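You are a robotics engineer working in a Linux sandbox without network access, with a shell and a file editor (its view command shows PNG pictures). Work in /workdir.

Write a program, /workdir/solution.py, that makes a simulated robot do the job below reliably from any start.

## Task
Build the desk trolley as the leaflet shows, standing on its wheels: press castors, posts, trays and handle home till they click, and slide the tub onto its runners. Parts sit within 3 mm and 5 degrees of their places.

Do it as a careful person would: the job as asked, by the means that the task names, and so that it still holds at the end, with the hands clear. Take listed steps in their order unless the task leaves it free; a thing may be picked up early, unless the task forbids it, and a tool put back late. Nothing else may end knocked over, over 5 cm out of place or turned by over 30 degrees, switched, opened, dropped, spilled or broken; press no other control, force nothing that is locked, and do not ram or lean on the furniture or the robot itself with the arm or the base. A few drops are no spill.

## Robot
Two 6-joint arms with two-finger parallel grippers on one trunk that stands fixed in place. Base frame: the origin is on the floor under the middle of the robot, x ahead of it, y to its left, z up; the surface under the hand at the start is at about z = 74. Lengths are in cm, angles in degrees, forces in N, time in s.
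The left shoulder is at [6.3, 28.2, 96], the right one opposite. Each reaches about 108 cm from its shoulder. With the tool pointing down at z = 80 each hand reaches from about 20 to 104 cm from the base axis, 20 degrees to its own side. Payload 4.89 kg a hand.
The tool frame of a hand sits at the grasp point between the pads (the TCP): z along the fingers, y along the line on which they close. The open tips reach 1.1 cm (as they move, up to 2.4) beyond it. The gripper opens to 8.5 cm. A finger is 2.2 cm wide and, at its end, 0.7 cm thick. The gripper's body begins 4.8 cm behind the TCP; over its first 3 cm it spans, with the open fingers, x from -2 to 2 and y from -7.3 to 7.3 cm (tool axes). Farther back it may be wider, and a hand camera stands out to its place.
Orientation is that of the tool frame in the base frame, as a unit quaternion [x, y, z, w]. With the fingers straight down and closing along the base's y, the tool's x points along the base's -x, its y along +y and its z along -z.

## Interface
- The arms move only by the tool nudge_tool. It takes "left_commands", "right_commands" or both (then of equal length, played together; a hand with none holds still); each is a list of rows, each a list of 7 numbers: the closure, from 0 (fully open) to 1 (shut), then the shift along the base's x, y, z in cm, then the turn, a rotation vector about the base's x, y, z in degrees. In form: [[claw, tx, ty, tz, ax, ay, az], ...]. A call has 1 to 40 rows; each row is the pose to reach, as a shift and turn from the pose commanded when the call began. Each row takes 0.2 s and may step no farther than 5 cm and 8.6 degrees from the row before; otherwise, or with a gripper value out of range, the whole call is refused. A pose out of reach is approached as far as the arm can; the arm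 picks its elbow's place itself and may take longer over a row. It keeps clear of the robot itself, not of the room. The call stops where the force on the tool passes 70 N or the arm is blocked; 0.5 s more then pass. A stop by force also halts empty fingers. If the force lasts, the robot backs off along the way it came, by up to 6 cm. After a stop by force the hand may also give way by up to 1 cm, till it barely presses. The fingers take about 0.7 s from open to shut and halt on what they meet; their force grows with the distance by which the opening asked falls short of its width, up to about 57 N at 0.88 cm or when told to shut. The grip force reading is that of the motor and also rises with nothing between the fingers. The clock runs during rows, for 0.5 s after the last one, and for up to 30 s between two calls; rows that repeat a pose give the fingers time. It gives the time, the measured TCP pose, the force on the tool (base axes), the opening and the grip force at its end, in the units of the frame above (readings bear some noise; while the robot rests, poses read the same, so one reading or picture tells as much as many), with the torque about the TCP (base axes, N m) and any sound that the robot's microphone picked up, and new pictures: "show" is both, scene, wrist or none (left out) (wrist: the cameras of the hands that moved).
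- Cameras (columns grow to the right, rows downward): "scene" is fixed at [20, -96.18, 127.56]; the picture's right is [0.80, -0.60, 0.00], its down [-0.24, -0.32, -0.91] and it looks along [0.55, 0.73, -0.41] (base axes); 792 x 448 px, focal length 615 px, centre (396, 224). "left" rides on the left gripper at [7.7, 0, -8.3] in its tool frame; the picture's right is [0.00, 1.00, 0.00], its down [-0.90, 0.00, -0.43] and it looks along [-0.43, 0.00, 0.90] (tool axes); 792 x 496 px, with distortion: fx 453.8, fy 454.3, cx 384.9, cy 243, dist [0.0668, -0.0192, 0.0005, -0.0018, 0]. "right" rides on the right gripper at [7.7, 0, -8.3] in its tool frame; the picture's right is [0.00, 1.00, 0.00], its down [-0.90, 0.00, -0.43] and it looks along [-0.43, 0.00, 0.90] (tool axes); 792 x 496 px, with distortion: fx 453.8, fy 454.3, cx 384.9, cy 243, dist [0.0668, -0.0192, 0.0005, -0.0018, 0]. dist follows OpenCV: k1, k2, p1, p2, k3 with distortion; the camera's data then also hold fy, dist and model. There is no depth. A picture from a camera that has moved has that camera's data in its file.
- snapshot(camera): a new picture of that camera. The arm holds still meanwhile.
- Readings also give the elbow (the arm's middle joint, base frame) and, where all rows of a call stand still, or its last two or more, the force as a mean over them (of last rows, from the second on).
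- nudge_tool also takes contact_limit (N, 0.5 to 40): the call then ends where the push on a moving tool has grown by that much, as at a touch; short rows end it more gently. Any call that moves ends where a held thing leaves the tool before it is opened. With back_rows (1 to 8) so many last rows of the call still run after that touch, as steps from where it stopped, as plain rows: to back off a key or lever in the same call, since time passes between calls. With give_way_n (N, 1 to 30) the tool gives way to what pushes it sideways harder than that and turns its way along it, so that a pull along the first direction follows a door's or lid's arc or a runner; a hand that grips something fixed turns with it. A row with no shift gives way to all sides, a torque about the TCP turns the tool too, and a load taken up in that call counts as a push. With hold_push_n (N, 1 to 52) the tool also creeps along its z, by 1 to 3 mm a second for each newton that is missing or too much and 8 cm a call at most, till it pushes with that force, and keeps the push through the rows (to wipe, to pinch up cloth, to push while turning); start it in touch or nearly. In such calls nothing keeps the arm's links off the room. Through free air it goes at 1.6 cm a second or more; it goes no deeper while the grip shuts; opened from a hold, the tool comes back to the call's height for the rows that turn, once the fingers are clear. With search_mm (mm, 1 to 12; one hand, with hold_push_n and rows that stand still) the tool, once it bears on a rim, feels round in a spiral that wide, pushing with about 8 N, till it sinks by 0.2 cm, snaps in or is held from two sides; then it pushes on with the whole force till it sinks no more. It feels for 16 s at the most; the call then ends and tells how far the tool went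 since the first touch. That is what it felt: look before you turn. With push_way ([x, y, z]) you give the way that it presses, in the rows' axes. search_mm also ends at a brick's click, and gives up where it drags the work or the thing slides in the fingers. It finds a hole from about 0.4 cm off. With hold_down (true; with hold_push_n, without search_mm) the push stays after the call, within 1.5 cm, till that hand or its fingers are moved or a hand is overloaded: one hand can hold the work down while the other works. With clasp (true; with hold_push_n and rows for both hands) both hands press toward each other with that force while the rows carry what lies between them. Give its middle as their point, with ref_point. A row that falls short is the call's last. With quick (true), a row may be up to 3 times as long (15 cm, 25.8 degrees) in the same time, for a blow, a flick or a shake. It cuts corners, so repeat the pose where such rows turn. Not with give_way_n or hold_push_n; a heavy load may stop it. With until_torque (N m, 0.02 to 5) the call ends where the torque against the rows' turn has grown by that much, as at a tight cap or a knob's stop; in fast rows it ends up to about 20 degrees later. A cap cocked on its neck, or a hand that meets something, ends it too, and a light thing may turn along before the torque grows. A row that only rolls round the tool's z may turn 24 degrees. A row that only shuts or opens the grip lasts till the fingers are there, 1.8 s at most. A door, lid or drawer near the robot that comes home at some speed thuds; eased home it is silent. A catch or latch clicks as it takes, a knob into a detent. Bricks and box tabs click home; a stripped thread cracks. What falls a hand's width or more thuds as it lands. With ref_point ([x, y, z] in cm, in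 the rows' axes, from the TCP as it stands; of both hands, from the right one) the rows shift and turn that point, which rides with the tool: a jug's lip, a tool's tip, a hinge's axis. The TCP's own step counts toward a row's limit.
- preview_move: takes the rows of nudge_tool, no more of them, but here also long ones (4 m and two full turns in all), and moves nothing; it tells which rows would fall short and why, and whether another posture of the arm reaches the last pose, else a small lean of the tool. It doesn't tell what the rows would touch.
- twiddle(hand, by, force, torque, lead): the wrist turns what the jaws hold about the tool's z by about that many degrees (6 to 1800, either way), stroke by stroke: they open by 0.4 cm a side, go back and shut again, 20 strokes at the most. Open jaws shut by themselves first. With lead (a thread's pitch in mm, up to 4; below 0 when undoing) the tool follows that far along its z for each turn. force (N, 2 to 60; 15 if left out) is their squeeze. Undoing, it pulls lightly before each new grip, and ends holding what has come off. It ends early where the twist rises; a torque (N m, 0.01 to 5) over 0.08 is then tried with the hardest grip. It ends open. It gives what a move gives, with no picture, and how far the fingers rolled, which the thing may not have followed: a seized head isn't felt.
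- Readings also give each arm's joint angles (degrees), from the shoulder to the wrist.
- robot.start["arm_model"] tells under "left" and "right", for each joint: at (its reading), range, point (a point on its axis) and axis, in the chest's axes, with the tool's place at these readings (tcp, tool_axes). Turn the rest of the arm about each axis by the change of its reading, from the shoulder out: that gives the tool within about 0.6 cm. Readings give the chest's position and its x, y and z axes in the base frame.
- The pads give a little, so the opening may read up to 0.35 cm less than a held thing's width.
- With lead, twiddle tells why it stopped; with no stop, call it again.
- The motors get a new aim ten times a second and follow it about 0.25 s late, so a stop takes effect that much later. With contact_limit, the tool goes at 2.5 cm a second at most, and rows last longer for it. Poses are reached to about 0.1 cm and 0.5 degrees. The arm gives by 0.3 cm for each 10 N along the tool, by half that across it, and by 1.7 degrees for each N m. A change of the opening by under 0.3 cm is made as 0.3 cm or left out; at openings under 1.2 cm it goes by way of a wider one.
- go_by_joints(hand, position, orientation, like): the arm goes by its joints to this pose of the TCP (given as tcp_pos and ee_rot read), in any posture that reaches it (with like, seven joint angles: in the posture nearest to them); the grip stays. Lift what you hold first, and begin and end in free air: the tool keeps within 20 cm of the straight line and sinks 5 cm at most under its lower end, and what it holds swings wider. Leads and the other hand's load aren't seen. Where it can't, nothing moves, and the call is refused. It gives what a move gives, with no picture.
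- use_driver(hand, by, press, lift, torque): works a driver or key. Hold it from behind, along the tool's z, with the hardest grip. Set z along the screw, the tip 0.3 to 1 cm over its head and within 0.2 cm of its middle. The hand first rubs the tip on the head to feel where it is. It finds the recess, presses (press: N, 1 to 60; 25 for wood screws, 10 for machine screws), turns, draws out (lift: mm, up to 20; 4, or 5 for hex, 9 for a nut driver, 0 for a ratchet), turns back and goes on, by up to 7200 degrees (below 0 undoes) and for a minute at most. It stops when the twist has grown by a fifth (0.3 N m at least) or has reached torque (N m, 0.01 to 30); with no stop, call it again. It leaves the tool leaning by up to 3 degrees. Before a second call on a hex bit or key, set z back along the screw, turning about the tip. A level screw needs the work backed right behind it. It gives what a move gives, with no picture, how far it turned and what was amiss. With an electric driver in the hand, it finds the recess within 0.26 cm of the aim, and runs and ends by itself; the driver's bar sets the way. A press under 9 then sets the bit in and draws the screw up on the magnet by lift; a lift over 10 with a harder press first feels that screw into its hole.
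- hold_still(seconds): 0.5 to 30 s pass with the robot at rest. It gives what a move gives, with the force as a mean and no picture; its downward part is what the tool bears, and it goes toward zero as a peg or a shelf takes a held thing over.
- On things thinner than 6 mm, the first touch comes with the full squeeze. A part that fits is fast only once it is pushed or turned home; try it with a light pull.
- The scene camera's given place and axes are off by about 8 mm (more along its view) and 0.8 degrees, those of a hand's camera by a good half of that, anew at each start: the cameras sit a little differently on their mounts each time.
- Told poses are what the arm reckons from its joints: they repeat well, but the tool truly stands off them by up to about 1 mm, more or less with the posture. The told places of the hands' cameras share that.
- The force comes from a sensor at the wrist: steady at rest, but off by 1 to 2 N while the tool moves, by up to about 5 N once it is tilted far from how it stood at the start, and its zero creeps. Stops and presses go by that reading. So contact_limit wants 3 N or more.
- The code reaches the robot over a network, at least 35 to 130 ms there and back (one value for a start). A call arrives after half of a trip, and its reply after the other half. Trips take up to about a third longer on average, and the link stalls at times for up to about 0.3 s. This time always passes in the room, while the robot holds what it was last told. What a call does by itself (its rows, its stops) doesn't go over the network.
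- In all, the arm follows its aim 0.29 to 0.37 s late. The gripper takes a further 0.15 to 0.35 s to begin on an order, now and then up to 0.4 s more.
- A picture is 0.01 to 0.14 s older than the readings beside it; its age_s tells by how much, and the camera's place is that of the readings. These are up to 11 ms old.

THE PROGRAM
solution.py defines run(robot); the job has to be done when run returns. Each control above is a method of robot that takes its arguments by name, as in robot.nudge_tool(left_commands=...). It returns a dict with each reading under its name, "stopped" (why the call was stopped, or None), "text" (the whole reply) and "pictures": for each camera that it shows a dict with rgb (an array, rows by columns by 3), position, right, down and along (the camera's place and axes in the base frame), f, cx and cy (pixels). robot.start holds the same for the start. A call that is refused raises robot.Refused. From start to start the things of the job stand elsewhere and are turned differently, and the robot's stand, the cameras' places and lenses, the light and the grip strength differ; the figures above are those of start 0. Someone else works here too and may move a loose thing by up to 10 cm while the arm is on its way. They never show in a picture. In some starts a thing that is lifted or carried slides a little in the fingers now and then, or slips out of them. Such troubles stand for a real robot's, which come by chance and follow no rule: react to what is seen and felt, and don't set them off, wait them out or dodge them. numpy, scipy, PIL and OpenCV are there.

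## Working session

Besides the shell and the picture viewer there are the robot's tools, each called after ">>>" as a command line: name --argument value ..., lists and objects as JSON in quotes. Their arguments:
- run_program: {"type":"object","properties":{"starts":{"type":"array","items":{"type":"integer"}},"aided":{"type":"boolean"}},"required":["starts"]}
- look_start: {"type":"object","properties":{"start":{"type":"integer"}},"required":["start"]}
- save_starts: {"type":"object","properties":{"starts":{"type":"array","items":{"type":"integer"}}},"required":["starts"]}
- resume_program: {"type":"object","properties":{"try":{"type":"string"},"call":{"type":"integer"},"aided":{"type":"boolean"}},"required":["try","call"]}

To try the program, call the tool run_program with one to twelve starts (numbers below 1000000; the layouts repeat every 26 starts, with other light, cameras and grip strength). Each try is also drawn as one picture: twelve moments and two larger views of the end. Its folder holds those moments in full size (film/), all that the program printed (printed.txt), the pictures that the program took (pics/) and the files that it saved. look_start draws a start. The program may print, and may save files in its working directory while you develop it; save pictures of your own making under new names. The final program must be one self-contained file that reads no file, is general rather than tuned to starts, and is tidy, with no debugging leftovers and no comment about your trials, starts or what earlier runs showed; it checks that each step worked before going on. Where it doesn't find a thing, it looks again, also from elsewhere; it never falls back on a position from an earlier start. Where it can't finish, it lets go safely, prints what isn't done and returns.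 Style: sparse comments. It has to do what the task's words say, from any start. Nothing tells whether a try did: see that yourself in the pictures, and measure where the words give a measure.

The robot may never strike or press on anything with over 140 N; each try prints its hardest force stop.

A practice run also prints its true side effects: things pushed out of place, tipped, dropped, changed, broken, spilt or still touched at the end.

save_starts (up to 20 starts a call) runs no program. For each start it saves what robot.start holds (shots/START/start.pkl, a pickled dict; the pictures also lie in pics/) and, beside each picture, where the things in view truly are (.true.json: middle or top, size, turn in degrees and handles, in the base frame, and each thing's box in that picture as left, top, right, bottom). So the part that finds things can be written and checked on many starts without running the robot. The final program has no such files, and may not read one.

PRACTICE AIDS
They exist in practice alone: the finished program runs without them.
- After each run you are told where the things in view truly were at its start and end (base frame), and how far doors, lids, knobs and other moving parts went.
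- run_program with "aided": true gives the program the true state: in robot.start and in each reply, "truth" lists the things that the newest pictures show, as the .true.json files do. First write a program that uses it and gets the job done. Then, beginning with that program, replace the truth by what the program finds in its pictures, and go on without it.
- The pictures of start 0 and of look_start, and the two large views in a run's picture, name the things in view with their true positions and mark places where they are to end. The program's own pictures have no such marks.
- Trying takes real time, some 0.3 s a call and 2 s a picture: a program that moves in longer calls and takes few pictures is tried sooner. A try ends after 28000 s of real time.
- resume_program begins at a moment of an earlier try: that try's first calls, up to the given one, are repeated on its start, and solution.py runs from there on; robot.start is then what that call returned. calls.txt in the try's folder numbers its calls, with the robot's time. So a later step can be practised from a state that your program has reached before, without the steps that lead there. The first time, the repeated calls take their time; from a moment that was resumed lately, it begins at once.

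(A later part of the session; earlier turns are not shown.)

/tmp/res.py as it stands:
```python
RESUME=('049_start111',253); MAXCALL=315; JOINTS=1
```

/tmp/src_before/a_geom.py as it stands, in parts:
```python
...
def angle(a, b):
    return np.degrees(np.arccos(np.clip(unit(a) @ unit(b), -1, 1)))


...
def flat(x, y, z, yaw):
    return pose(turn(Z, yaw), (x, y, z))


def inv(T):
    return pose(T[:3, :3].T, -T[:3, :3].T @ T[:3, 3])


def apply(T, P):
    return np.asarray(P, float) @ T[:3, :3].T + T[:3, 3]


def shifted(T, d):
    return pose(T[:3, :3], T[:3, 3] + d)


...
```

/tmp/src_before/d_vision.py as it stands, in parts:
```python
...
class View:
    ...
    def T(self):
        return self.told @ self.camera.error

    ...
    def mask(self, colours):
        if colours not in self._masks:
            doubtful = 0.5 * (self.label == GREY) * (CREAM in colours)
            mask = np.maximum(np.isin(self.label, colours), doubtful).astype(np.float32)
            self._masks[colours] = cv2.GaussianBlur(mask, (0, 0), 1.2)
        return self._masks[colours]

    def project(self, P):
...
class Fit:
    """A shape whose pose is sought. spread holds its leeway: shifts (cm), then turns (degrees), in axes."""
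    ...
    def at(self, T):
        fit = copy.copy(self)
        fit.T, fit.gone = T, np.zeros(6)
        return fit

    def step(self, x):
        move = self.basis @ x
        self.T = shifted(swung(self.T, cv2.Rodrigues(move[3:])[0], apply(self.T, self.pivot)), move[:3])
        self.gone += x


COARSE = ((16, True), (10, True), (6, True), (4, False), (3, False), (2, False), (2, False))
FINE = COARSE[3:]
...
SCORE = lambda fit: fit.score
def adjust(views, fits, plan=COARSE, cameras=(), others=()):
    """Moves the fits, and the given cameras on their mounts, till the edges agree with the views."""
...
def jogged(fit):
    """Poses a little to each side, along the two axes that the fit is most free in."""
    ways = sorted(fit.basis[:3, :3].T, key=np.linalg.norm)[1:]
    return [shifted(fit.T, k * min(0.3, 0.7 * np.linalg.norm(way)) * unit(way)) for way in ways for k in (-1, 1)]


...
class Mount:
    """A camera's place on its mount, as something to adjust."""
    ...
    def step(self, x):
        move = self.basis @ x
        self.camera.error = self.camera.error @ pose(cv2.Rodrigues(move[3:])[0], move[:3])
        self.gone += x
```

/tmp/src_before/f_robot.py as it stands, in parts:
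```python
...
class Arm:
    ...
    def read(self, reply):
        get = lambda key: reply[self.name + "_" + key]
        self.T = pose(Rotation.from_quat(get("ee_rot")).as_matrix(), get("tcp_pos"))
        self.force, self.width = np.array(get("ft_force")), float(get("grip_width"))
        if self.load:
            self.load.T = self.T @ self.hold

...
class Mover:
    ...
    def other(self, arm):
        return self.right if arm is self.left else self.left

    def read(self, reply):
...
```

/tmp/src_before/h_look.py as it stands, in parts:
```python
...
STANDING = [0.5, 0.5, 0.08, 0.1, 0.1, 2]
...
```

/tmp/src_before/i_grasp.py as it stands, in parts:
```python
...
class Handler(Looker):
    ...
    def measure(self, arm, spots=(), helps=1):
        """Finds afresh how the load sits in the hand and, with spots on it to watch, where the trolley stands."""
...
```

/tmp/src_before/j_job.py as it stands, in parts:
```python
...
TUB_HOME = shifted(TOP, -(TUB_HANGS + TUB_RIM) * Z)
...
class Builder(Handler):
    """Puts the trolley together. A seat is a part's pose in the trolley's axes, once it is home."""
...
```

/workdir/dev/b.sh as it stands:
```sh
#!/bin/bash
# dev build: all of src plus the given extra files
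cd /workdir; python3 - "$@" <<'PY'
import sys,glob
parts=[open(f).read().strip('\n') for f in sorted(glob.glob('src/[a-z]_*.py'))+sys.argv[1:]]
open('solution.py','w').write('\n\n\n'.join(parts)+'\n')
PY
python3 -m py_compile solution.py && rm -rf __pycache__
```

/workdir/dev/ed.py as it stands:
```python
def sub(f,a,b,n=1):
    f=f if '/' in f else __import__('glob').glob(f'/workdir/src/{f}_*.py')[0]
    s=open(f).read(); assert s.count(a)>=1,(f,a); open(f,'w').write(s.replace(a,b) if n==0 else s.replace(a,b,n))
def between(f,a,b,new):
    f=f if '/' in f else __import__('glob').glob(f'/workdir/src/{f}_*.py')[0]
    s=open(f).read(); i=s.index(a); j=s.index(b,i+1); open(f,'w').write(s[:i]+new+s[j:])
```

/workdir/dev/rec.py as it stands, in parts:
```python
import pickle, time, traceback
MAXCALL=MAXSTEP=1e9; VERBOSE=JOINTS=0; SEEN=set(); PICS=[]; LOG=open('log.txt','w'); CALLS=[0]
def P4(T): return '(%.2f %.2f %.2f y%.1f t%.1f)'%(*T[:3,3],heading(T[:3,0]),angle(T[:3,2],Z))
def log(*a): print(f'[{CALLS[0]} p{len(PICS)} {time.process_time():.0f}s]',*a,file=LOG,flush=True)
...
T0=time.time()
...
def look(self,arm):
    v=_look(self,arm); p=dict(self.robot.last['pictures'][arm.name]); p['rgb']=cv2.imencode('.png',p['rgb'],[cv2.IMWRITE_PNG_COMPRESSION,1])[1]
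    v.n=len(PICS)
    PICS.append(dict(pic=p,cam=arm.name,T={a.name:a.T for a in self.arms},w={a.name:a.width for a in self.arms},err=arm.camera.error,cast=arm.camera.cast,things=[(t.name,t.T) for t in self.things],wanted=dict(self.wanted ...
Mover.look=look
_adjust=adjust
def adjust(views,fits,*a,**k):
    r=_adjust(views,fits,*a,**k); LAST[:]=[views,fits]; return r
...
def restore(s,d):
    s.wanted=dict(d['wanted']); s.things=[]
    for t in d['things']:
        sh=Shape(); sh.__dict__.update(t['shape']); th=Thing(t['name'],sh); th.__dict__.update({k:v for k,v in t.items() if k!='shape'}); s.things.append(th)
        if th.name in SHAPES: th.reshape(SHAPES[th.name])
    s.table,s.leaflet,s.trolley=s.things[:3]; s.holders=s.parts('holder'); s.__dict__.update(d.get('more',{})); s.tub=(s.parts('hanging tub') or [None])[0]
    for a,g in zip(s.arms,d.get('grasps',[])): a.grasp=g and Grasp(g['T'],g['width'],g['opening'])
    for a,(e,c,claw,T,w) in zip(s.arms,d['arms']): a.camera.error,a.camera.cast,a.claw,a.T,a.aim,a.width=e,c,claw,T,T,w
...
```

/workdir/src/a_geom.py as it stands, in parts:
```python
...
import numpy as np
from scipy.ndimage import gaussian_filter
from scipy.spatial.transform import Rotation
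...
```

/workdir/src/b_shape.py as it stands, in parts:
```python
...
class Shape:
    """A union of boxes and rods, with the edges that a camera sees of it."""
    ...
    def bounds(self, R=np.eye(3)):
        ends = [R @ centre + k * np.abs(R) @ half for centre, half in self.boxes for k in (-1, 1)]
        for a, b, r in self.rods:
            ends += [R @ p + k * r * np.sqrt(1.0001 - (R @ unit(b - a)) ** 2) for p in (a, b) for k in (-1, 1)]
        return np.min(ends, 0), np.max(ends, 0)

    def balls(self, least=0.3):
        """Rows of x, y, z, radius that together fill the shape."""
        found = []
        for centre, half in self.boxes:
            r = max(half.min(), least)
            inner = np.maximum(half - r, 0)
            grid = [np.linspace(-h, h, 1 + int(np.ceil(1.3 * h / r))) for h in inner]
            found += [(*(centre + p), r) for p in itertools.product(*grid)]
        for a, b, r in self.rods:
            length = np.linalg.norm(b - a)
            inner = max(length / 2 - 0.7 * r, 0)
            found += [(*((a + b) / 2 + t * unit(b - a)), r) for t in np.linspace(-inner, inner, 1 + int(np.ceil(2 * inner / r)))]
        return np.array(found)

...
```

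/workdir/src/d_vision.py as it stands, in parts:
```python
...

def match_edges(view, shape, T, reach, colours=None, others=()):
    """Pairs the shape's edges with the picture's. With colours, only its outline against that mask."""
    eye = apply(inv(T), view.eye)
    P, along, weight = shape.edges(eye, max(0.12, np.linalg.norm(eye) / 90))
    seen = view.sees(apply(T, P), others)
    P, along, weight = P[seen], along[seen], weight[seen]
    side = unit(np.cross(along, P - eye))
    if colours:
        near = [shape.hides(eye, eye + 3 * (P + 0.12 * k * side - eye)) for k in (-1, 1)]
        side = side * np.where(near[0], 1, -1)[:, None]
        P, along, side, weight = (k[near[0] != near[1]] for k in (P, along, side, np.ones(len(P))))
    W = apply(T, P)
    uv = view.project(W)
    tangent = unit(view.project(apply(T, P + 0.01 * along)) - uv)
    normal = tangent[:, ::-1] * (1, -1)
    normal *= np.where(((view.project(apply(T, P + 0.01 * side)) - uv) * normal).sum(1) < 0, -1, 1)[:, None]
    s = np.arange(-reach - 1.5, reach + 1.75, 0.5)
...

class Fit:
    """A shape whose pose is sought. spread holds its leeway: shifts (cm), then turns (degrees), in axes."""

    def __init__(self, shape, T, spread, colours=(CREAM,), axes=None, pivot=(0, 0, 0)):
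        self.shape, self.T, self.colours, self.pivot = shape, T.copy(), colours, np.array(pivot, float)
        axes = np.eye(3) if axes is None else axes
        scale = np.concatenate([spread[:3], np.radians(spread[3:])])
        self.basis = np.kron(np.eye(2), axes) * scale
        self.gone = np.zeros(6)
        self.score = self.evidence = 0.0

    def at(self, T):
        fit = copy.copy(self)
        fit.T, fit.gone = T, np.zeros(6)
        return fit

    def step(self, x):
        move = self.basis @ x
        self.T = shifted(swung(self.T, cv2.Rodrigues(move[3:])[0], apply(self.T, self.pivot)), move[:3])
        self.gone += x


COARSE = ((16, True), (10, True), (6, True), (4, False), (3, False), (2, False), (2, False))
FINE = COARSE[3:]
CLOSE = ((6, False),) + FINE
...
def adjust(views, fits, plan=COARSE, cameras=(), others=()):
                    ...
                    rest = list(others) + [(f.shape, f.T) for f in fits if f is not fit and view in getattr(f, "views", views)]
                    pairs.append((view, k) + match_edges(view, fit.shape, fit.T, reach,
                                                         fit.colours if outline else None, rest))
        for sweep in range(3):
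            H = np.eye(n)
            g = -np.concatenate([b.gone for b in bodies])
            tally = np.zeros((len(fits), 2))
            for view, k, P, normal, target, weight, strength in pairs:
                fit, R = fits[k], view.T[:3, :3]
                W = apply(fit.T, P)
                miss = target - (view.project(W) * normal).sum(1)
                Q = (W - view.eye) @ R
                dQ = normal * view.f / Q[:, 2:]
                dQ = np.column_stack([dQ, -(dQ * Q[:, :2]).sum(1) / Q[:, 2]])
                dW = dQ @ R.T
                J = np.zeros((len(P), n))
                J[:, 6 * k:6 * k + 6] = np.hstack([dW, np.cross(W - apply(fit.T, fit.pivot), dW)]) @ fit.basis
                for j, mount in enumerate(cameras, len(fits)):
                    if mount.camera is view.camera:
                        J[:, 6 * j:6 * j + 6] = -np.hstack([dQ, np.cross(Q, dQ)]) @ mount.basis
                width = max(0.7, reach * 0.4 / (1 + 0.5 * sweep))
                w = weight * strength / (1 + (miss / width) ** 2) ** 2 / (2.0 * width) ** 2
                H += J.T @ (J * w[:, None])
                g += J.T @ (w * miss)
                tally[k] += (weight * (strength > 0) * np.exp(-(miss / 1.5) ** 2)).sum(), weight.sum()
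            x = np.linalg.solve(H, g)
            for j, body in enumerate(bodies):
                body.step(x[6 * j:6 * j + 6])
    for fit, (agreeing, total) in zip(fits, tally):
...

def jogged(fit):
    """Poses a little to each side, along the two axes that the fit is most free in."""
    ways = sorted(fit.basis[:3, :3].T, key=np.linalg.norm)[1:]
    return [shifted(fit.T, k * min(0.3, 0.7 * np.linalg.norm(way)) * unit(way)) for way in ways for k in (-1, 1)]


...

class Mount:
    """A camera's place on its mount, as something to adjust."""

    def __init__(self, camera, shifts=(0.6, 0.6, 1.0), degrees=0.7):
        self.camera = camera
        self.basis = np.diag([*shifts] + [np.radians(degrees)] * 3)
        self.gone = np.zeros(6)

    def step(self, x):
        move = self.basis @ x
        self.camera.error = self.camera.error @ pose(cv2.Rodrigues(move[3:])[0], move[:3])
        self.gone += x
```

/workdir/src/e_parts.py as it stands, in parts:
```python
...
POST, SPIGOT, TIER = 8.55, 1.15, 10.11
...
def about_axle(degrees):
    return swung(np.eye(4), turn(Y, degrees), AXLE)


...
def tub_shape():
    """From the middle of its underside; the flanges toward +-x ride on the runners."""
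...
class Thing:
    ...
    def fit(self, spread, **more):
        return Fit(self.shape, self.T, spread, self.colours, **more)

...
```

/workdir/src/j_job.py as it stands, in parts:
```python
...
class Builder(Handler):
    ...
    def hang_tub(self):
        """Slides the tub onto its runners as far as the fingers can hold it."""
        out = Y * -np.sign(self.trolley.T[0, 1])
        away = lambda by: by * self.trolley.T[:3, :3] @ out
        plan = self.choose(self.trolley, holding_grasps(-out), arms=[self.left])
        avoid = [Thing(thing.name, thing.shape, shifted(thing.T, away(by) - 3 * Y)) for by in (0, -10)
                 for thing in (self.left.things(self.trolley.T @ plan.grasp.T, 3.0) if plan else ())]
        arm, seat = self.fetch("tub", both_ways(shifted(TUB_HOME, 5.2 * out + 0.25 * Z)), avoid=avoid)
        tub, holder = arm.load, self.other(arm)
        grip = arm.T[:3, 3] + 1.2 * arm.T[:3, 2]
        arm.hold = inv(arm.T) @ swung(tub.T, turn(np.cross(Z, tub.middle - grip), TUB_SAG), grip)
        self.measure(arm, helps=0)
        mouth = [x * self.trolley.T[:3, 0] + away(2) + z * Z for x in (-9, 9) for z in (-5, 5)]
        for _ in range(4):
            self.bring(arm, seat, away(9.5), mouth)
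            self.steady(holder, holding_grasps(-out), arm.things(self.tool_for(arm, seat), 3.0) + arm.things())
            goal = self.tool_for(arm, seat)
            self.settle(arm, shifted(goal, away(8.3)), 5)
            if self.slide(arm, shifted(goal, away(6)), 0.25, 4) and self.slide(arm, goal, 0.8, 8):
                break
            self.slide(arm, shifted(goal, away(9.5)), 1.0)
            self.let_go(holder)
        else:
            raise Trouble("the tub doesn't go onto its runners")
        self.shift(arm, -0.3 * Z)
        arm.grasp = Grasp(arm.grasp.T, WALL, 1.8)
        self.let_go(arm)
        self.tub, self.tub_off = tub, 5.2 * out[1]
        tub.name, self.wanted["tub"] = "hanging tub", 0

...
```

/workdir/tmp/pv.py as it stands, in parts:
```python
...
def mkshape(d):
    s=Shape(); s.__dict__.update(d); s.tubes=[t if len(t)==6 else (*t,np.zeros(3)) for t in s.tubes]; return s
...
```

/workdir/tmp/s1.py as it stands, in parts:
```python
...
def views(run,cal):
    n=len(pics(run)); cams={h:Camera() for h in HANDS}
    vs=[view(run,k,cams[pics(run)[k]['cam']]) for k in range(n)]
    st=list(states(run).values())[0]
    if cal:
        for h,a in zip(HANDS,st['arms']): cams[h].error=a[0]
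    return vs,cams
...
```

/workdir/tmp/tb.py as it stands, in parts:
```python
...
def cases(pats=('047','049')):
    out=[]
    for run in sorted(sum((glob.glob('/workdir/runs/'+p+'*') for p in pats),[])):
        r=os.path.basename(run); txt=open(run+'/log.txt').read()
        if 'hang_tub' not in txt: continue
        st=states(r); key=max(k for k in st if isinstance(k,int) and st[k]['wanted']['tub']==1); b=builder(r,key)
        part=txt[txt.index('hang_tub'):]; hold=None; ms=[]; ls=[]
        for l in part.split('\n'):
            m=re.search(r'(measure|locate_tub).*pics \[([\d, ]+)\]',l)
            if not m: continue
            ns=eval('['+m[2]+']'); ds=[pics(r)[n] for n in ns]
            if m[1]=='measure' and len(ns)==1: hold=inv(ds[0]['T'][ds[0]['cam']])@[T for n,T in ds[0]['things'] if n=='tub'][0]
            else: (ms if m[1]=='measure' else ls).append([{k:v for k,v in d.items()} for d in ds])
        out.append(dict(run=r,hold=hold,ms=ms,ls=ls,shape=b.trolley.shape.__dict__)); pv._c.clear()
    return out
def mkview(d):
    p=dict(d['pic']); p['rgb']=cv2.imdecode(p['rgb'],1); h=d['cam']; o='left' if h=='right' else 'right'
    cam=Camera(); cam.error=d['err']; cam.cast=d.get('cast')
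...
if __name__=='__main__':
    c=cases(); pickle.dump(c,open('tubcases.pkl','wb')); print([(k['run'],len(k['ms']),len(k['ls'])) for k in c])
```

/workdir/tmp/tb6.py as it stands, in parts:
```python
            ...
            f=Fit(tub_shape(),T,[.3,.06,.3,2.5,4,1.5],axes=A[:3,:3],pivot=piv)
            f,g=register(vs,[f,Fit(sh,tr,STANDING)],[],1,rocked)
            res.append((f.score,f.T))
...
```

```bash
cd /workdir; PYTHONPATH=dev python3 - <<'E'
from ed import *
sub('d','''def match_edges(view, shape, T, reach, colours=None, others=()):
    """Pairs the shape's edges with the picture's. With colours, only its outline against that mask."""
''','''def edge_slopes(view, shape, T, reach, colours, others):
    """How the picture changes across the shape's edges, by half pixels. With colours, only its outline against that mask."""
''')
between('d','''    if colours:
        slope = slope / 0.2''','class Fit:','''    slope = slope / 0.2 if colours else np.linalg.norm(slope, axis=2) / (4 + 0.03 * profile[:, 2:-2].mean(2))
    before, middle, after = slope[:, :-2], slope[:, 1:-1], slope[:, 2:]
    peaks = np.where((middle >= before) & (middle > after) & (middle > 1), middle, 0)
    return P, normal, weight, peaks, s[3:-3] + 0.25 * (after - before) / np.maximum(2 * middle - before - after, 1e-6)


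def match_edges(view, shape, T, reach, colours=None, others=()):
    """Pairs the shape's edges with the picture's."""
    P, normal, weight, peaks, offsets = edge_slopes(view, shape, T, reach, colours, others)
    nearness = np.exp(-0.7 * np.linspace(-1, 1, peaks.shape[1]) ** 2)
    pick = np.arange(len(P)), (np.sqrt(peaks.clip(0, 8)) * nearness).argmax(1)
    target = (view.project(apply(T, P)) * normal).sum(1) + np.where(peaks[pick] > 0, offsets[pick], 0)
    return P, normal, target, weight, (peaks[pick] / 3).clip(0, 1)


def rates(view, fit, P, normal):
    """How fast edge points cross the picture as the fit moves, and as the camera does."""
    W, R = apply(fit.T, P), view.T[:3, :3]
    Q = (W - view.eye) @ R
    dQ = normal * view.f / Q[:, 2:]
    dQ = np.column_stack([dQ, -(dQ * Q[:, :2]).sum(1) / Q[:, 2]])
    dW = dQ @ R.T
    return np.hstack([dW, np.cross(W - apply(fit.T, fit.pivot), dW)]) @ fit.basis, -np.hstack([dQ, np.cross(Q, dQ)])


''')
between('d','''                fit, R = fits[k], view.T[:3, :3]''','''                width = max(0.7''','''                miss = target - (view.project(apply(fits[k].T, P)) * normal).sum(1)
                J = np.zeros((len(P), n))
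                J[:, 6 * k:6 * k + 6], by_camera = rates(view, fits[k], P, normal)
                for j, mount in enumerate(cameras, len(fits)):
                    if mount.camera is view.camera:
                        J[:, 6 * j:6 * j + 6] = by_camera @ mount.basis
''')
between('d','def jogged(fit):','class Mount:','''def scan(views, fit, others, most=4):
    """The likeliest few poses within the fit's leeway, since edges that run side by side can mislead one."""
    J, weights, answers, grid = [], [], [], np.linspace(-1.5, 1.5, 121)
    for view, colours in itertools.product(views, (None, fit.colours)):
        scale = view.f[0] / max(np.linalg.norm(apply(fit.T, fit.shape.middle) - view.eye), 10)
        P, normal, weight, peaks, _ = edge_slopes(view, fit.shape, fit.T, round(1.5 * scale), colours, others)
        columns = np.rint(np.linspace(0, peaks.shape[1] - 1, len(grid))).astype(int)
        answers.append(maximum_filter1d((peaks / 5).clip(0, 1), 2)[:, columns])
        J.append(rates(view, fit, P, normal)[0] / scale / (grid[1] - grid[0]))
        weights.append(weight)
    J, weights, answers = (np.concatenate(k).astype(np.float32) for k in (J, weights, answers))
    random, x = np.random.default_rng(0), np.zeros((1, 6))
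    for scatter, blur, count in ((1.4, 8, 5000), (0.5, 5, 3000), (0.25, 3.5, 2000), (0.12, 3, 1500)):
        x = np.vstack([x, x[random.integers(len(x), size=count)] + random.normal(0, scatter, (count, 6))])
        near = np.maximum.reduce([np.roll(answers, k, 1) * np.exp(-(k / blur) ** 2) for k in range(-2 * int(blur), 2 * int(blur) + 1)])
        near[:, [0, -1]] = 0
        columns = (x.astype(np.float32) @ J.T + len(grid) / 2).clip(0, len(grid) - 1).astype(np.int32)
        merit = near.ravel()[columns + len(grid) * np.arange(len(J), dtype=np.int32)] @ weights / (weights.sum() + 1)
        x = x[np.argsort(0.003 * (x * x).sum(1) - merit)[:count // 25]]
    chosen = []
    for candidate in x:
        if len(chosen) < most and all(np.abs(J @ (candidate - other)).max(initial=0) > 8 for other in chosen):
            chosen.append(candidate)
    return [fit.at(fit.T).step(candidate).T for candidate in chosen]


def refit(views, fit, others=(), plan=COARSE):
    """The best fit from several starts."""
    tried = lambda T, plan: adjust(views, [fit.at(T)], plan, others=others)
    return max([tried(fit.T, plan)] + [tried(T, FINE) for T in scan(views, fit, others)], key=SCORE)


def register(views, fits, others=(), pinned=1):
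    """Fits a part and the trolley to each other. All but the first views may shift a little, as the arms' readings do."""
    part, trolley = fits
    part = refit(views, part, [*others, (trolley.shape, trolley.T)])
    trolley = refit(views, trolley, [*others, (part.shape, part.T)])
    fits = [fit.at(fit.T) for fit in (part, trolley)]
    for view in views[pinned:]:
        view.camera = copy.copy(view.camera)
    adjust(views, fits, FINE, [Mount(view.camera, (0.2, 0.2, 0.2), 0.2) for view in views[pinned:]], others)
    return fits


''')
sub('d','''move[:3])
        self.gone += x


COARSE''','''move[:3])
        self.gone += x
        return self


COARSE''')
sub('a','import gaussian_filter','import gaussian_filter, maximum_filter1d')
sub('b','''    def balls(self''','''    @functools.cached_property
    def middle(self):
        return np.mean(self.bounds(), 0)

    def balls(self''')
E
cd tmp; sed -i 's/,\[\],1,rocked)/,[],1)/' tb6.py; time OMP_NUM_THREADS=1 python3 tb6.py 105 113 119
```

```text
start21 [-0.07 -0.09  0.16] [-0.8  1.3  0.3] sc [0.76 0.76 0.76 0.76] dev [0. 0. 0.]
start25 [-0.03  0.   -0.07] [-1.6 -1.2  0.2] sc [0.74 0.73 0.73 0.73] dev [0.   0.01 0.01] | [-0.06 -0.03 -0.01] [-1.9 -1.1  0.4] sc [0.65] dev []
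start5 [ 0.05  0.02 -0.11] [ 0.6 -0.6  0.3] sc [0.67 0.59 0.67 0.67] dev [0.6 0.  0. ] | [-0.07  0.03  0.1 ] [ 0.8 -1.2  0.2] sc [0.65] dev []
start8 [ 0.14  0.04 -0.23] [ 0.9 -0.9  0. ] sc [0.71 0.71 0.71 0.7 ] dev [0.43 0.   0.42] | [-0.03 -0.   -0.03] [ 1.5 -1.1 -0.1] sc [0.76] dev []
start105 [ 0.01 -0.01  0.06] [-2.6 -2.   0.2] sc [0.69 0.69 0.68 0.68] dev [0.11 0.12 0.09] | [-0.02  0.01  0.02] [-2.2 -2.  -0.1] sc [0.71] dev []
start107 [-0.01 -0.03  0.1 ] [-0.2 -0.5 -0.1] sc [0.67 0.66 0.67 0.66] dev [0.07 0.   0.06] | [-0.01 -0.03 -0.  ] [ 1.  -0.3 -0.2] sc [0.7] dev []
start108 [-0.12 -0.07  0.13] [-0.1 -0.4  0.2] sc [0.74 0.72 0.69 0.71] dev [0.43 0.3  0.02] | [ 0.   -0.08  0.05] [-1.2 -0.8  0.8] sc [0.67] dev []
start110 [0.07 0.08 0.11] [-0.2 -0.1  0.1] sc [0.69 0.69 0.69 0.69] dev [0.03 0.   0.05] | [ 0.07  0.06 -0.02] [0.8 0.1 0.4] sc [0.7] dev []
start111 [0.03 0.01 0.11] [ 0.1 -0.1  0.1] sc [0.71 0.71 0.71 0.71] dev [0.   0.   0.01]
start113 [0.05 0.1  0.13] [-0.1 -0.1  0.6] sc [0.76 0.75 0.75 0.75] dev [0.01 0.01 0.  ] | [0.08 0.09 0.02] [0.4 0.1 0.4] sc [0.69] dev []
start114 [ 0.12 -0.02  0.16] [0.4 0.6 1. ] sc [0.61 0.6  0.61 0.63] dev [0.01 0.02 0.1 ] | [-0.16  0.01  0.06] [-1.   0.1  0.1] sc [0.69] dev []
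start118 [-0.05  0.04  0.19] [-0.4 -0.5 -0.3] sc [0.72 0.72 0.73 0.7 ] dev [0.18 0.02 0.1 ] | [-0.04  0.06 -0.01] [ 1.  -0.3 -0.1] sc [0.75] dev []
start119 [-0.03 -0.02  0.08] [-0.6 -0.   0.2] sc [0.76 0.76 0.76 0.76] dev [0. 0. 0.]
start123 [ 0.13 -0.01  0.1 ] [ 0.6 -0.7  0.1] sc [0.67 0.67 0.68 0.67] dev [0.   0.02 0.  ] | [ 0.12  0.01 -0.02] [ 1.7 -1.8  0.1] sc [0.7] dev []
0.07774978264585249 6 42
real	3m40.304s
user	3m8.774s
sys	0m31.450s
```

```bash
cd /workdir; grep -n "jogged\|starts" src/*.py; ls -la tmp/a.png
```

```text
src/d_vision.py:260:    """The best fit from several starts."""
src/f_robot.py:102:        self.snapped |= any(line.startswith("heard") and ("snap" in line or "click" in line)
src/i_grasp.py:285:        starts = (lambda fit: [fit.T @ about_axle(by) for by in (-15, -10, -5, 5, 10, 15)]) if swings else jogged
src/i_grasp.py:289:            fits = register(views, [fit, self.trolley.fit(STANDING)], others, 1, starts)
src/i_grasp.py:291:            fits = [refit(views, fit, bodies(self.things, thing), starts=starts)]
-rw-r--r-- 1 agent agent 2539523 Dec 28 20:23 tmp/a.png
```

View /workdir/tmp/a.png

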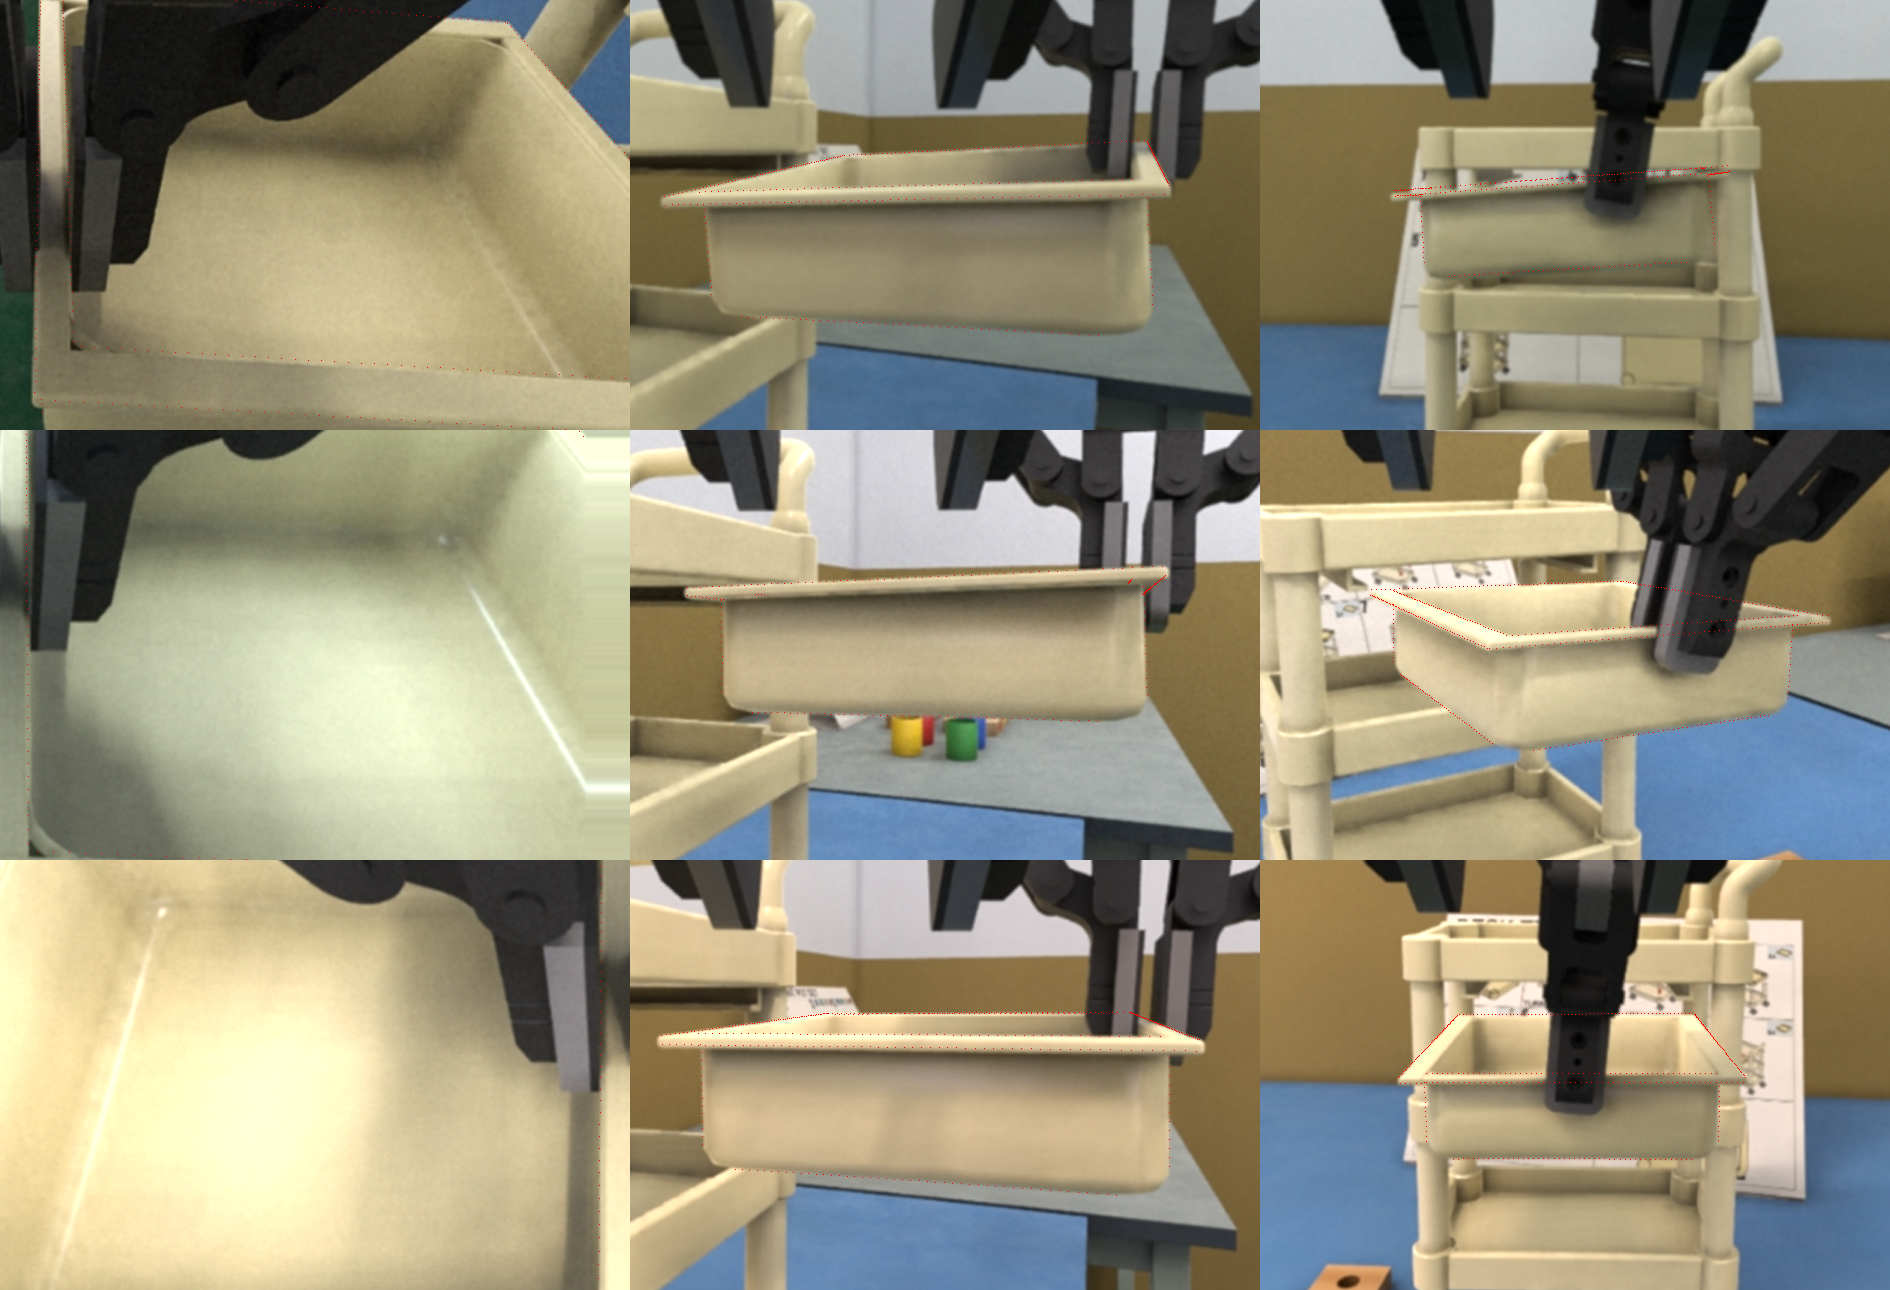

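```bash
cd /workdir; for r in 107 118 123 108 113; do echo == $r; sed -n '/hang_tub/,/push_tub/p' runs/049_start$r/log.txt | grep -v JOINTS | cut -c1-170 | grep -E 'measure|STOP|close|steady ->|!!'; done
```

```text
== 107
[730 p115 118s]    close -> 0.67
[733 p116 119s]    measure -> tub(69.63 -49.67 77.53 y82.8 t2.0) base(78.84 -6.37 79.11 y-89.7 t0.1) hold [ 0.33 -5.72  5.36]  pics [115] scores [0.7]
[745 p119 122s]    measure -> tub(62.86 -6.61 95.49 y90.1 t1.4) base(78.76 -6.29 79.13 y-89.8 t0.1) hold [ 0.39 -5.65  5.24]  pics [116, 117, 118] scores [0.63, 0.7]
[759 p121 123s]    close -> 0.65
[760 p122 123s]    steady -> base(78.76 -6.33 79.13 y-89.7 t0.1) pics [121] scores [0.64]
[764 p122 123s]    STOP row 7 (right hand): touch; the  [60.41, -6.9, 100.39] [-0.6, 0.0, -1.3]
[775 p125 126s]    measure -> tub(62.73 -6.73 95.42 y90.6 t1.5) base(78.89 -6.34 79.25 y-89.2 t0.1) hold [ 0.66 -5.54  5.22]  pics [122, 123, 124] scores [0.62, 0.71]
[789 p127 127s]    close -> 0.65
[790 p128 127s]    steady -> base(78.89 -6.35 79.24 y-89.1 t0.0) pics [127] scores [0.61]
== 118
[812 p127 143s]    close -> 0.67
[815 p128 143s]    measure -> tub(86.98 -61.43 77.86 y88.4 t1.7) base(82.77 -16.39 79.21 y88.9 t0.1) hold [ 0.5  -5.67  4.94]  pics [127] scores [0.59]
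[826 p131 147s]    measure -> tub(66.84 -15.93 95.23 y88.9 t1.8) base(82.91 -16.56 79.18 y89.0 t0.2) hold [ 0.36 -5.56  5.24]  pics [128, 129, 130] scores [0.72, 0.69]
[839 p133 148s]    close -> 1.57
[840 p134 148s]    steady -> base(82.92 -16.56 79.18 y89.0 t0.2) pics [133] scores [0.56]
[842 p134 148s]    STOP row 8 (right hand): touch; the  [64.82, -16.73, 100.41] [-0.9, 0.2, -1.0]
[855 p137 151s]    measure -> tub(66.94 -16.30 95.61 y88.7 t1.5) base(83.26 -16.32 79.21 y89.6 t0.2) hold [ 0.28 -5.47  5.2 ]  pics [134, 135, 136] scores [0.64, 0.68]
[866 p139 151s]    close -> 1.57
[867 p140 152s]    steady -> base(83.28 -16.26 79.20 y89.9 t0.2) pics [139] scores [0.47]
[871 p140 152s]    STOP row 9 (right hand): touch; the  [65.33, -16.85, 100.27] [0.0, 0.5, -0.7]
[884 p143 154s]    measure -> tub(67.45 -16.54 95.55 y90.7 t0.2) base(83.56 -16.39 79.13 y90.8 t0.2) hold [ 0.61 -5.46  5.16]  pics [140, 141, 142] scores [0.7, 0.67]
[897 p145 155s]    close -> 1.57
[898 p146 155s]    steady -> base(83.58 -16.36 79.13 y91.1 t0.2) pics [145] scores [0.52]
== 123
[822 p154 176s]    close -> 0.68
[825 p155 176s]    measure -> tub(71.55 -63.58 77.55 y-2.1 t2.3) base(79.06 -13.99 79.17 y-109.5 t0.1) hold [-1.73 -5.73  5.65]  pics [154] scores [0.68]
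[837 p158 179s]    measure -> tub(64.05 -8.74 95.70 y70.1 t1.2) base(79.04 -13.98 79.23 y-109.5 t0.1) hold [-1.71 -5.71  5.45]  pics [155, 156, 157] scores [0.59, 0.68]
[851 p160 180s]    close -> 0.65
[852 p161 180s]    steady -> base(79.02 -13.99 79.22 y-109.5 t0.1) pics [160] scores [0.57]
[856 p161 180s]    STOP row 8 (right hand): touch; the  [60.93, -10.4, 100.38] [-0.7, -0.8, -1.2]
[867 p164 182s]    measure -> tub(63.86 -8.90 95.45 y71.2 t2.5) base(79.36 -14.11 79.25 y-108.8 t0.2) hold [-1.35 -5.56  5.52]  pics [161, 162, 163] scores [0.61, 0.69]
[879 p166 183s]    close -> 0.65
[880 p167 183s]    steady -> base(79.39 -14.10 79.25 y-108.5 t0.2) pics [166] scores [0.43]
[884 p167 183s]    STOP row 8 (right hand): touch; the  [61.42, -10.43, 100.16] [-1.2, -0.7, -1.2]
[896 p170 187s]    measure -> tub(64.29 -8.75 95.25 y71.4 t0.5) base(79.58 -14.10 79.16 y-107.5 t0.0) hold [-1.51 -5.51  5.93]  pics [167, 168, 169] scores [0.64, 0.74]
[906 p173 190s]    measure -> tub(65.66 -9.55 95.77 y72.2 t0.3) base(79.68 -14.03 79.00 y-107.5 t0.1) hold [-1.61 -5.57  5.68]  pics [170, 171, 172] scores [0.55, 0.64]
[919 p175 191s]    close -> 0.65
[920 p176 191s]    steady -> base(79.63 -14.09 79.01 y-107.6 t0.1) pics [175] scores [0.56]
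== 108
[728 p121 126s]    close -> 0.68
[731 p122 126s]    measure -> tub(69.70 -39.05 77.92 y92.8 t2.5) base(74.12 -2.39 79.13 y-87.5 t0.2) hold [ 0.55 -5.71  4.86]  pics [121] scores [0.61]
[742 p125 129s]    measure -> tub(58.14 -2.96 95.20 y-87.5 t1.6) base(74.07 -2.31 79.22 y-87.4 t0.0) hold [ 0.5  -5.65  5.09]  pics [122, 123, 124] scores [0.65, 0.73]
[756 p127 130s]    close -> 0.64
[757 p128 130s]    steady -> base(74.08 -2.24 79.22 y-87.2 t0.1) pics [127] scores [0.77]
[760 p128 130s]    STOP row 7 (right hand): touch; the  [55.88, -3.6, 100.39] [-1.3, -0.2, -0.1]
[771 p131 134s]    measure -> tub(58.04 -3.07 95.39 y-87.4 t2.8) base(74.26 -2.17 79.22 y-86.6 t0.0) hold [ 0.52 -5.55  5.21]  pics [128, 129, 130] scores [0.6, 0.74]
[785 p133 135s]    close -> 0.64
[786 p134 135s]    steady -> base(74.26 -2.14 79.22 y-86.5 t0.1) pics [133] scores [0.81]
[790 p134 135s]    STOP row 7 (right hand): touch; the  [56.0, -3.6, 100.16] [-0.8, -0.5, 0.3]
[801 p137 138s]    measure -> tub(58.45 -3.08 95.56 y-86.6 t1.2) base(74.44 -2.10 79.23 y-86.5 t0.1) hold [ 0.46 -5.6   5.29]  pics [134, 135, 136] scores [0.71, 0.75]
[815 p139 139s]    close -> 0.64
[816 p140 139s]    steady -> base(74.33 -2.09 79.23 y-86.9 t0.1) pics [139] scores [0.69]
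== 113
[771 p122 146s]    close -> 0.67
[774 p123 147s]    measure -> tub(65.10 -46.02 77.89 y58.0 t3.0) base(74.16 -7.26 79.08 y-90.2 t0.1) hold [ 0.73 -5.71  4.82]  pics [122] scores [0.57]
[784 p126 150s]    measure -> tub(58.12 -6.74 95.06 y90.2 t3.1) base(74.24 -7.24 79.08 y-90.3 t0.1) hold [ 0.37 -5.59  5.16]  pics [123, 124, 125] scores [0.66, 0.74]
[798 p128 151s]    close -> 0.64
[799 p129 151s]    steady -> base(74.22 -7.21 79.08 y-90.2 t0.1) pics [128] scores [0.8]
[803 p129 151s]    STOP row 7 (right hand): touch; the  [55.85, -7.66, 100.21] [0.2, 0.0, -1.2]
[814 p132 154s]    measure -> tub(58.35 -7.65 95.41 y89.8 t0.9) base(74.29 -7.16 79.16 y-90.3 t0.1) hold [ 0.84 -5.53  5.11]  pics [129, 130, 131] scores [0.69, 0.73]
[823 p135 157s]    measure -> tub(59.53 -6.88 95.10 y89.5 t0.8) base(74.34 -7.14 79.07 y-90.2 t0.2) hold [ 0.64 -5.48  5.54]  pics [132, 133, 134] scores [0.61, 0.71]
[837 p137 158s]    close -> 0.64
[838 p138 158s]    steady -> base(74.35 -7.18 79.07 y-90.1 t0.1) pics [137] scores [0.74]
[842 p138 158s]    STOP row 5 (right hand): touch; the  [55.57, -7.31, 100.51] [0.6, 0.0, -1.4]
[853 p141 161s]    measure -> tub(58.36 -7.07 95.85 y89.8 t0.7) base(74.51 -7.14 79.20 y-89.7 t0.1) hold [ 0.49 -5.52  5.11]  pics [138, 139, 140] scores [0.69, 0.75]
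[867 p143 162s]    close -> 0.64
[868 p144 162s]    steady -> base(74.53 -7.14 79.20 y-89.6 t0.1) pics [143] scores [0.76]
```

```bash
cd /workdir; PYTHONPATH=dev python3 - <<'E'
from ed import *
sub('i','''        starts = (lambda fit: [fit.T @ about_axle(by) for by in (-15, -10, -5, 5, 10, 15)]) if swings else jogged
''','')
sub('i',"others, 1, starts)","others)")
sub('i',", starts=starts)]",")]")
E
cd tmp; cat > tb7.py <<'E'
"""what the new fit says about each insertion that was tried with the old fit"""
from tb import *
C=pickle.load(open('tubcases.pkl','rb'))
for c in C[int(sys.argv[1])::2]:
    txt=open('/workdir/runs/'+c['run']+'/log.txt').read(); part=txt[txt.index('hang_tub'):].split('push_tub')[0]
    ev=[('m' if 'measure' in l else 'S' if 'STOP' in l else 'h') for l in part.split('\n') if ('measure' in l and 'pics [' in l and ',' in l.split('pics')[1].split(']')[0]) or 'STOP' in l or 'steady ->' in l]
    out=''.join(ev).split('m')[1:]
    for ds,o in zip(c['ms'],out):
        if not o: continue
        A=ds[0]['T'][ds[0]['cam']]; T0=A@c['hold']; piv=apply(inv(c['hold']),1.2*Z)
        tr=[Tt for n,Tt in ds[0]['things'] if n=='base'][0]; sh=mkshape(c['shape'])
        vs=[mkview(d) for d in ds]
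        f,g=register(vs,[Fit(tub_shape(),T0,[.3,.06,.3,2.5,4,1.5],axes=A[:3,:3],pivot=piv),Fit(sh,tr,STANDING)],[],1)
        (_,To,_),(_,Go,_)=ds[0]['fits'][-2:]
        rel=inv(Go)@To; sg=np.sign(rel[1,3]); seat=shifted(TUB_HOME,12.4*sg*Y+.25*Z)@flat(0,0,0,0 if rel[0,0]>0 else 180)
        N=inv(g.T)@(Go@seat@inv(To))@f.T
        K=apply(N,[(x,y,3.485) for x in (-6.6,6.6) for y in (-6.2,6.2)]); K=K[np.argsort(np.abs(K[:,1]))[:2]]
        print(c['run'][4:],'%-4s'%o,'dx %.2f'%K[:,0].mean(),'dz',(K[:,2]-2*TIER+.415).round(2),'sc %.2f %.2f'%(f.score,g.score),'trolley z %.2f t %.1f'%(g.T[2,3],angle(g.T[:3,2],Z)))
E
(OMP_NUM_THREADS=1 python3 tb7.py 0 > /tmp/o0 &  OMP_NUM_THREADS=1 python3 tb7.py 1 > /tmp/o1; wait); cat /tmp/o0 /tmp/o1 | sort -k2,2
```

```text
start105 h    dx -0.04 dz [0.08 0.05] sc 0.70 0.68 trolley z 79.21 t 0.1
start107 h    dx -0.07 dz [0.04 0.06] sc 0.70 0.69 trolley z 79.19 t 0.1
start108 h    dx 0.07 dz [0.01 0.02] sc 0.70 0.74 trolley z 79.24 t 0.1
start110 h    dx -0.05 dz [ 0.01 -0.09] sc 0.70 0.64 trolley z 79.06 t 0.1
start111 h    dx -0.13 dz [-0.01  0.02] sc 0.71 0.70 trolley z 79.16 t 0.1
start113 h    dx 0.01 dz [0.04 0.01] sc 0.79 0.74 trolley z 79.19 t 0.1
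start114 h    dx 0.15 dz [-0.14 -0.13] sc 0.69 0.70 trolley z 79.23 t 0.2
start118 h    dx 0.00 dz [-0.03  0.  ] sc 0.73 0.67 trolley z 79.15 t 0.4
start119 h    dx 0.01 dz [-1.11 -1.44] sc 0.76 0.70 trolley z 79.17 t 0.2
start123 h    dx 0.02 dz [-0.    0.04] sc 0.66 0.63 trolley z 78.91 t 0.2
start21 h    dx 0.09 dz [-0.    0.06] sc 0.76 0.65 trolley z 79.11 t 0.2
start25 h    dx -0.11 dz [0.15 0.02] sc 0.65 0.65 trolley z 79.05 t 0.2
start5 h    dx 0.08 dz [-0.22 -0.01] sc 0.73 0.70 trolley z 79.09 t 0.3
start8 h    dx -0.10 dz [0.3  0.31] sc 0.74 0.69 trolley z 79.07 t 0.2
start105 hS   dx -0.09 dz [-0.06  0.05] sc 0.71 0.67 trolley z 79.18 t 0.2
start107 hS   dx 0.03 dz [0.01 0.  ] sc 0.67 0.69 trolley z 79.17 t 0.1
start108 hS   dx -0.08 dz [ 0.01 -0.  ] sc 0.74 0.72 trolley z 79.19 t 0.0
start108 hS   dx -0.14 dz [0.33 0.1 ] sc 0.67 0.73 trolley z 79.18 t 0.0
start110 hS   dx -0.05 dz [ 0.04 -0.  ] sc 0.69 0.67 trolley z 79.08 t 0.1
start113 hS   dx -0.18 dz [0.57 0.49] sc 0.63 0.72 trolley z 79.07 t 0.1
start113 hS   dx 0.08 dz [0.02 0.01] sc 0.76 0.73 trolley z 79.13 t 0.1
start114 hS   dx -0.03 dz [-0.28  0.08] sc 0.61 0.63 trolley z 79.15 t 0.2
start118 hS   dx -0.04 dz [0.09 0.29] sc 0.72 0.70 trolley z 79.22 t 0.2
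start118 hS   dx 0.01 dz [0.01 0.03] sc 0.75 0.66 trolley z 79.16 t 0.2
start123 hS   dx -0.02 dz [ 0.08 -0.27] sc 0.67 0.67 trolley z 79.12 t 0.2
start123 hS   dx -0.19 dz [-0.1  0.2] sc 0.70 0.66 trolley z 79.08 t 0.1
start5 hS   dx 0.08 dz [-0.65 -0.29] sc 0.67 0.73 trolley z 79.16 t 0.2
start5 hS   dx 0.12 dz [ 0.02 -0.13] sc 0.65 0.72 trolley z 79.08 t 0.1
start8 hS   dx 0.03 dz [-0.31 -0.4 ] sc 0.71 0.67 trolley z 79.09 t 0.1
start8 hS   dx 0.13 dz [-0.11 -0.1 ] sc 0.76 0.67 trolley z 79.15 t 0.1
```

```bash
cd /workdir; PYTHONPATH=dev python3 - <<'E'
from ed import *
sub('j',"        self.measure(arm, helps=0)\n","")
E
python3 - <<'E'
s=open('/workdir/dev/rec.py').read()
s=s.replace("    v.n=len(PICS)\n","""    v.n=len(PICS)
    if WATCH:
        tr=self.robot.last.get('truth') or []
        log('     truth',arm.name,[(t['name'][:12],t.get('centre'),t.get('yaw'),t.get('tilt')) for t in tr if any(w in t['name'] for w in WATCH)])
""").replace("MAXCALL=MAXSTEP=1e9;","MAXCALL=MAXSTEP=1e9; WATCH=();")
s=s.replace("sh=Shape(); sh.__dict__.update(t['shape']);","sh=Shape(); sh.__dict__.update(t['shape']); sh.tubes=[k if len(k)==6 else (*k,np.zeros(3)) for k in sh.tubes];")
open('/workdir/dev/rec.py','w').write(s)
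E
cat dev/r.sh; grep -B1 '\] hang_tub' runs/049_start107/log.txt runs/049_start108/log.txt | head
cat > /tmp/hook.py <<'E'
WATCH=('tub','top')
_st=Builder.steady
def steady(self,arm,*a):
    o=self.other(arm)
    if o.load: self.look(o)
    _st(self,arm,*a)
    if o.load:
        log('after steady'); self.look(o); log('T',P4(o.T))
Builder.steady=steady
_sl=Builder.slide
def slide(self,arm,T,step=3.0,touch=None):
    if touch==4: self.look(arm); log('   at mouth',P4(arm.T),'tub',P4(arm.load.T),'trolley',P4(self.trolley.T))
    r=_sl(self,arm,T,step,touch)
    if touch==4: self.look(arm); log('   in',r,P4(arm.T),'tub',P4(arm.load.T))
    return r
Builder.slide=slide
E
```

```text
#!/bin/bash
# build for resume: r.sh RUN CALL ['python statements']
cd /workdir; echo "RESUME=('$(basename runs/$1*)',$2); $3" > /tmp/res.py; dev/b.sh dev/rec.py /tmp/res.py
runs/049_start107/log.txt-[721 p114 116s] == step 17 wall 1354
runs/049_start107/log.txt:[721 p114 116s] hang_tub
--
runs/049_start108/log.txt-[718 p120 123s] == step 17 wall 1343
runs/049_start108/log.txt:[718 p120 123s] hang_tub
```

```bash
cd /workdir; dev/r.sh 049_start107 721 "MAXSTEP=18"; cat /tmp/hook.py >> solution.py; python3 -m py_compile solution.py
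```

```text
(no output)
```

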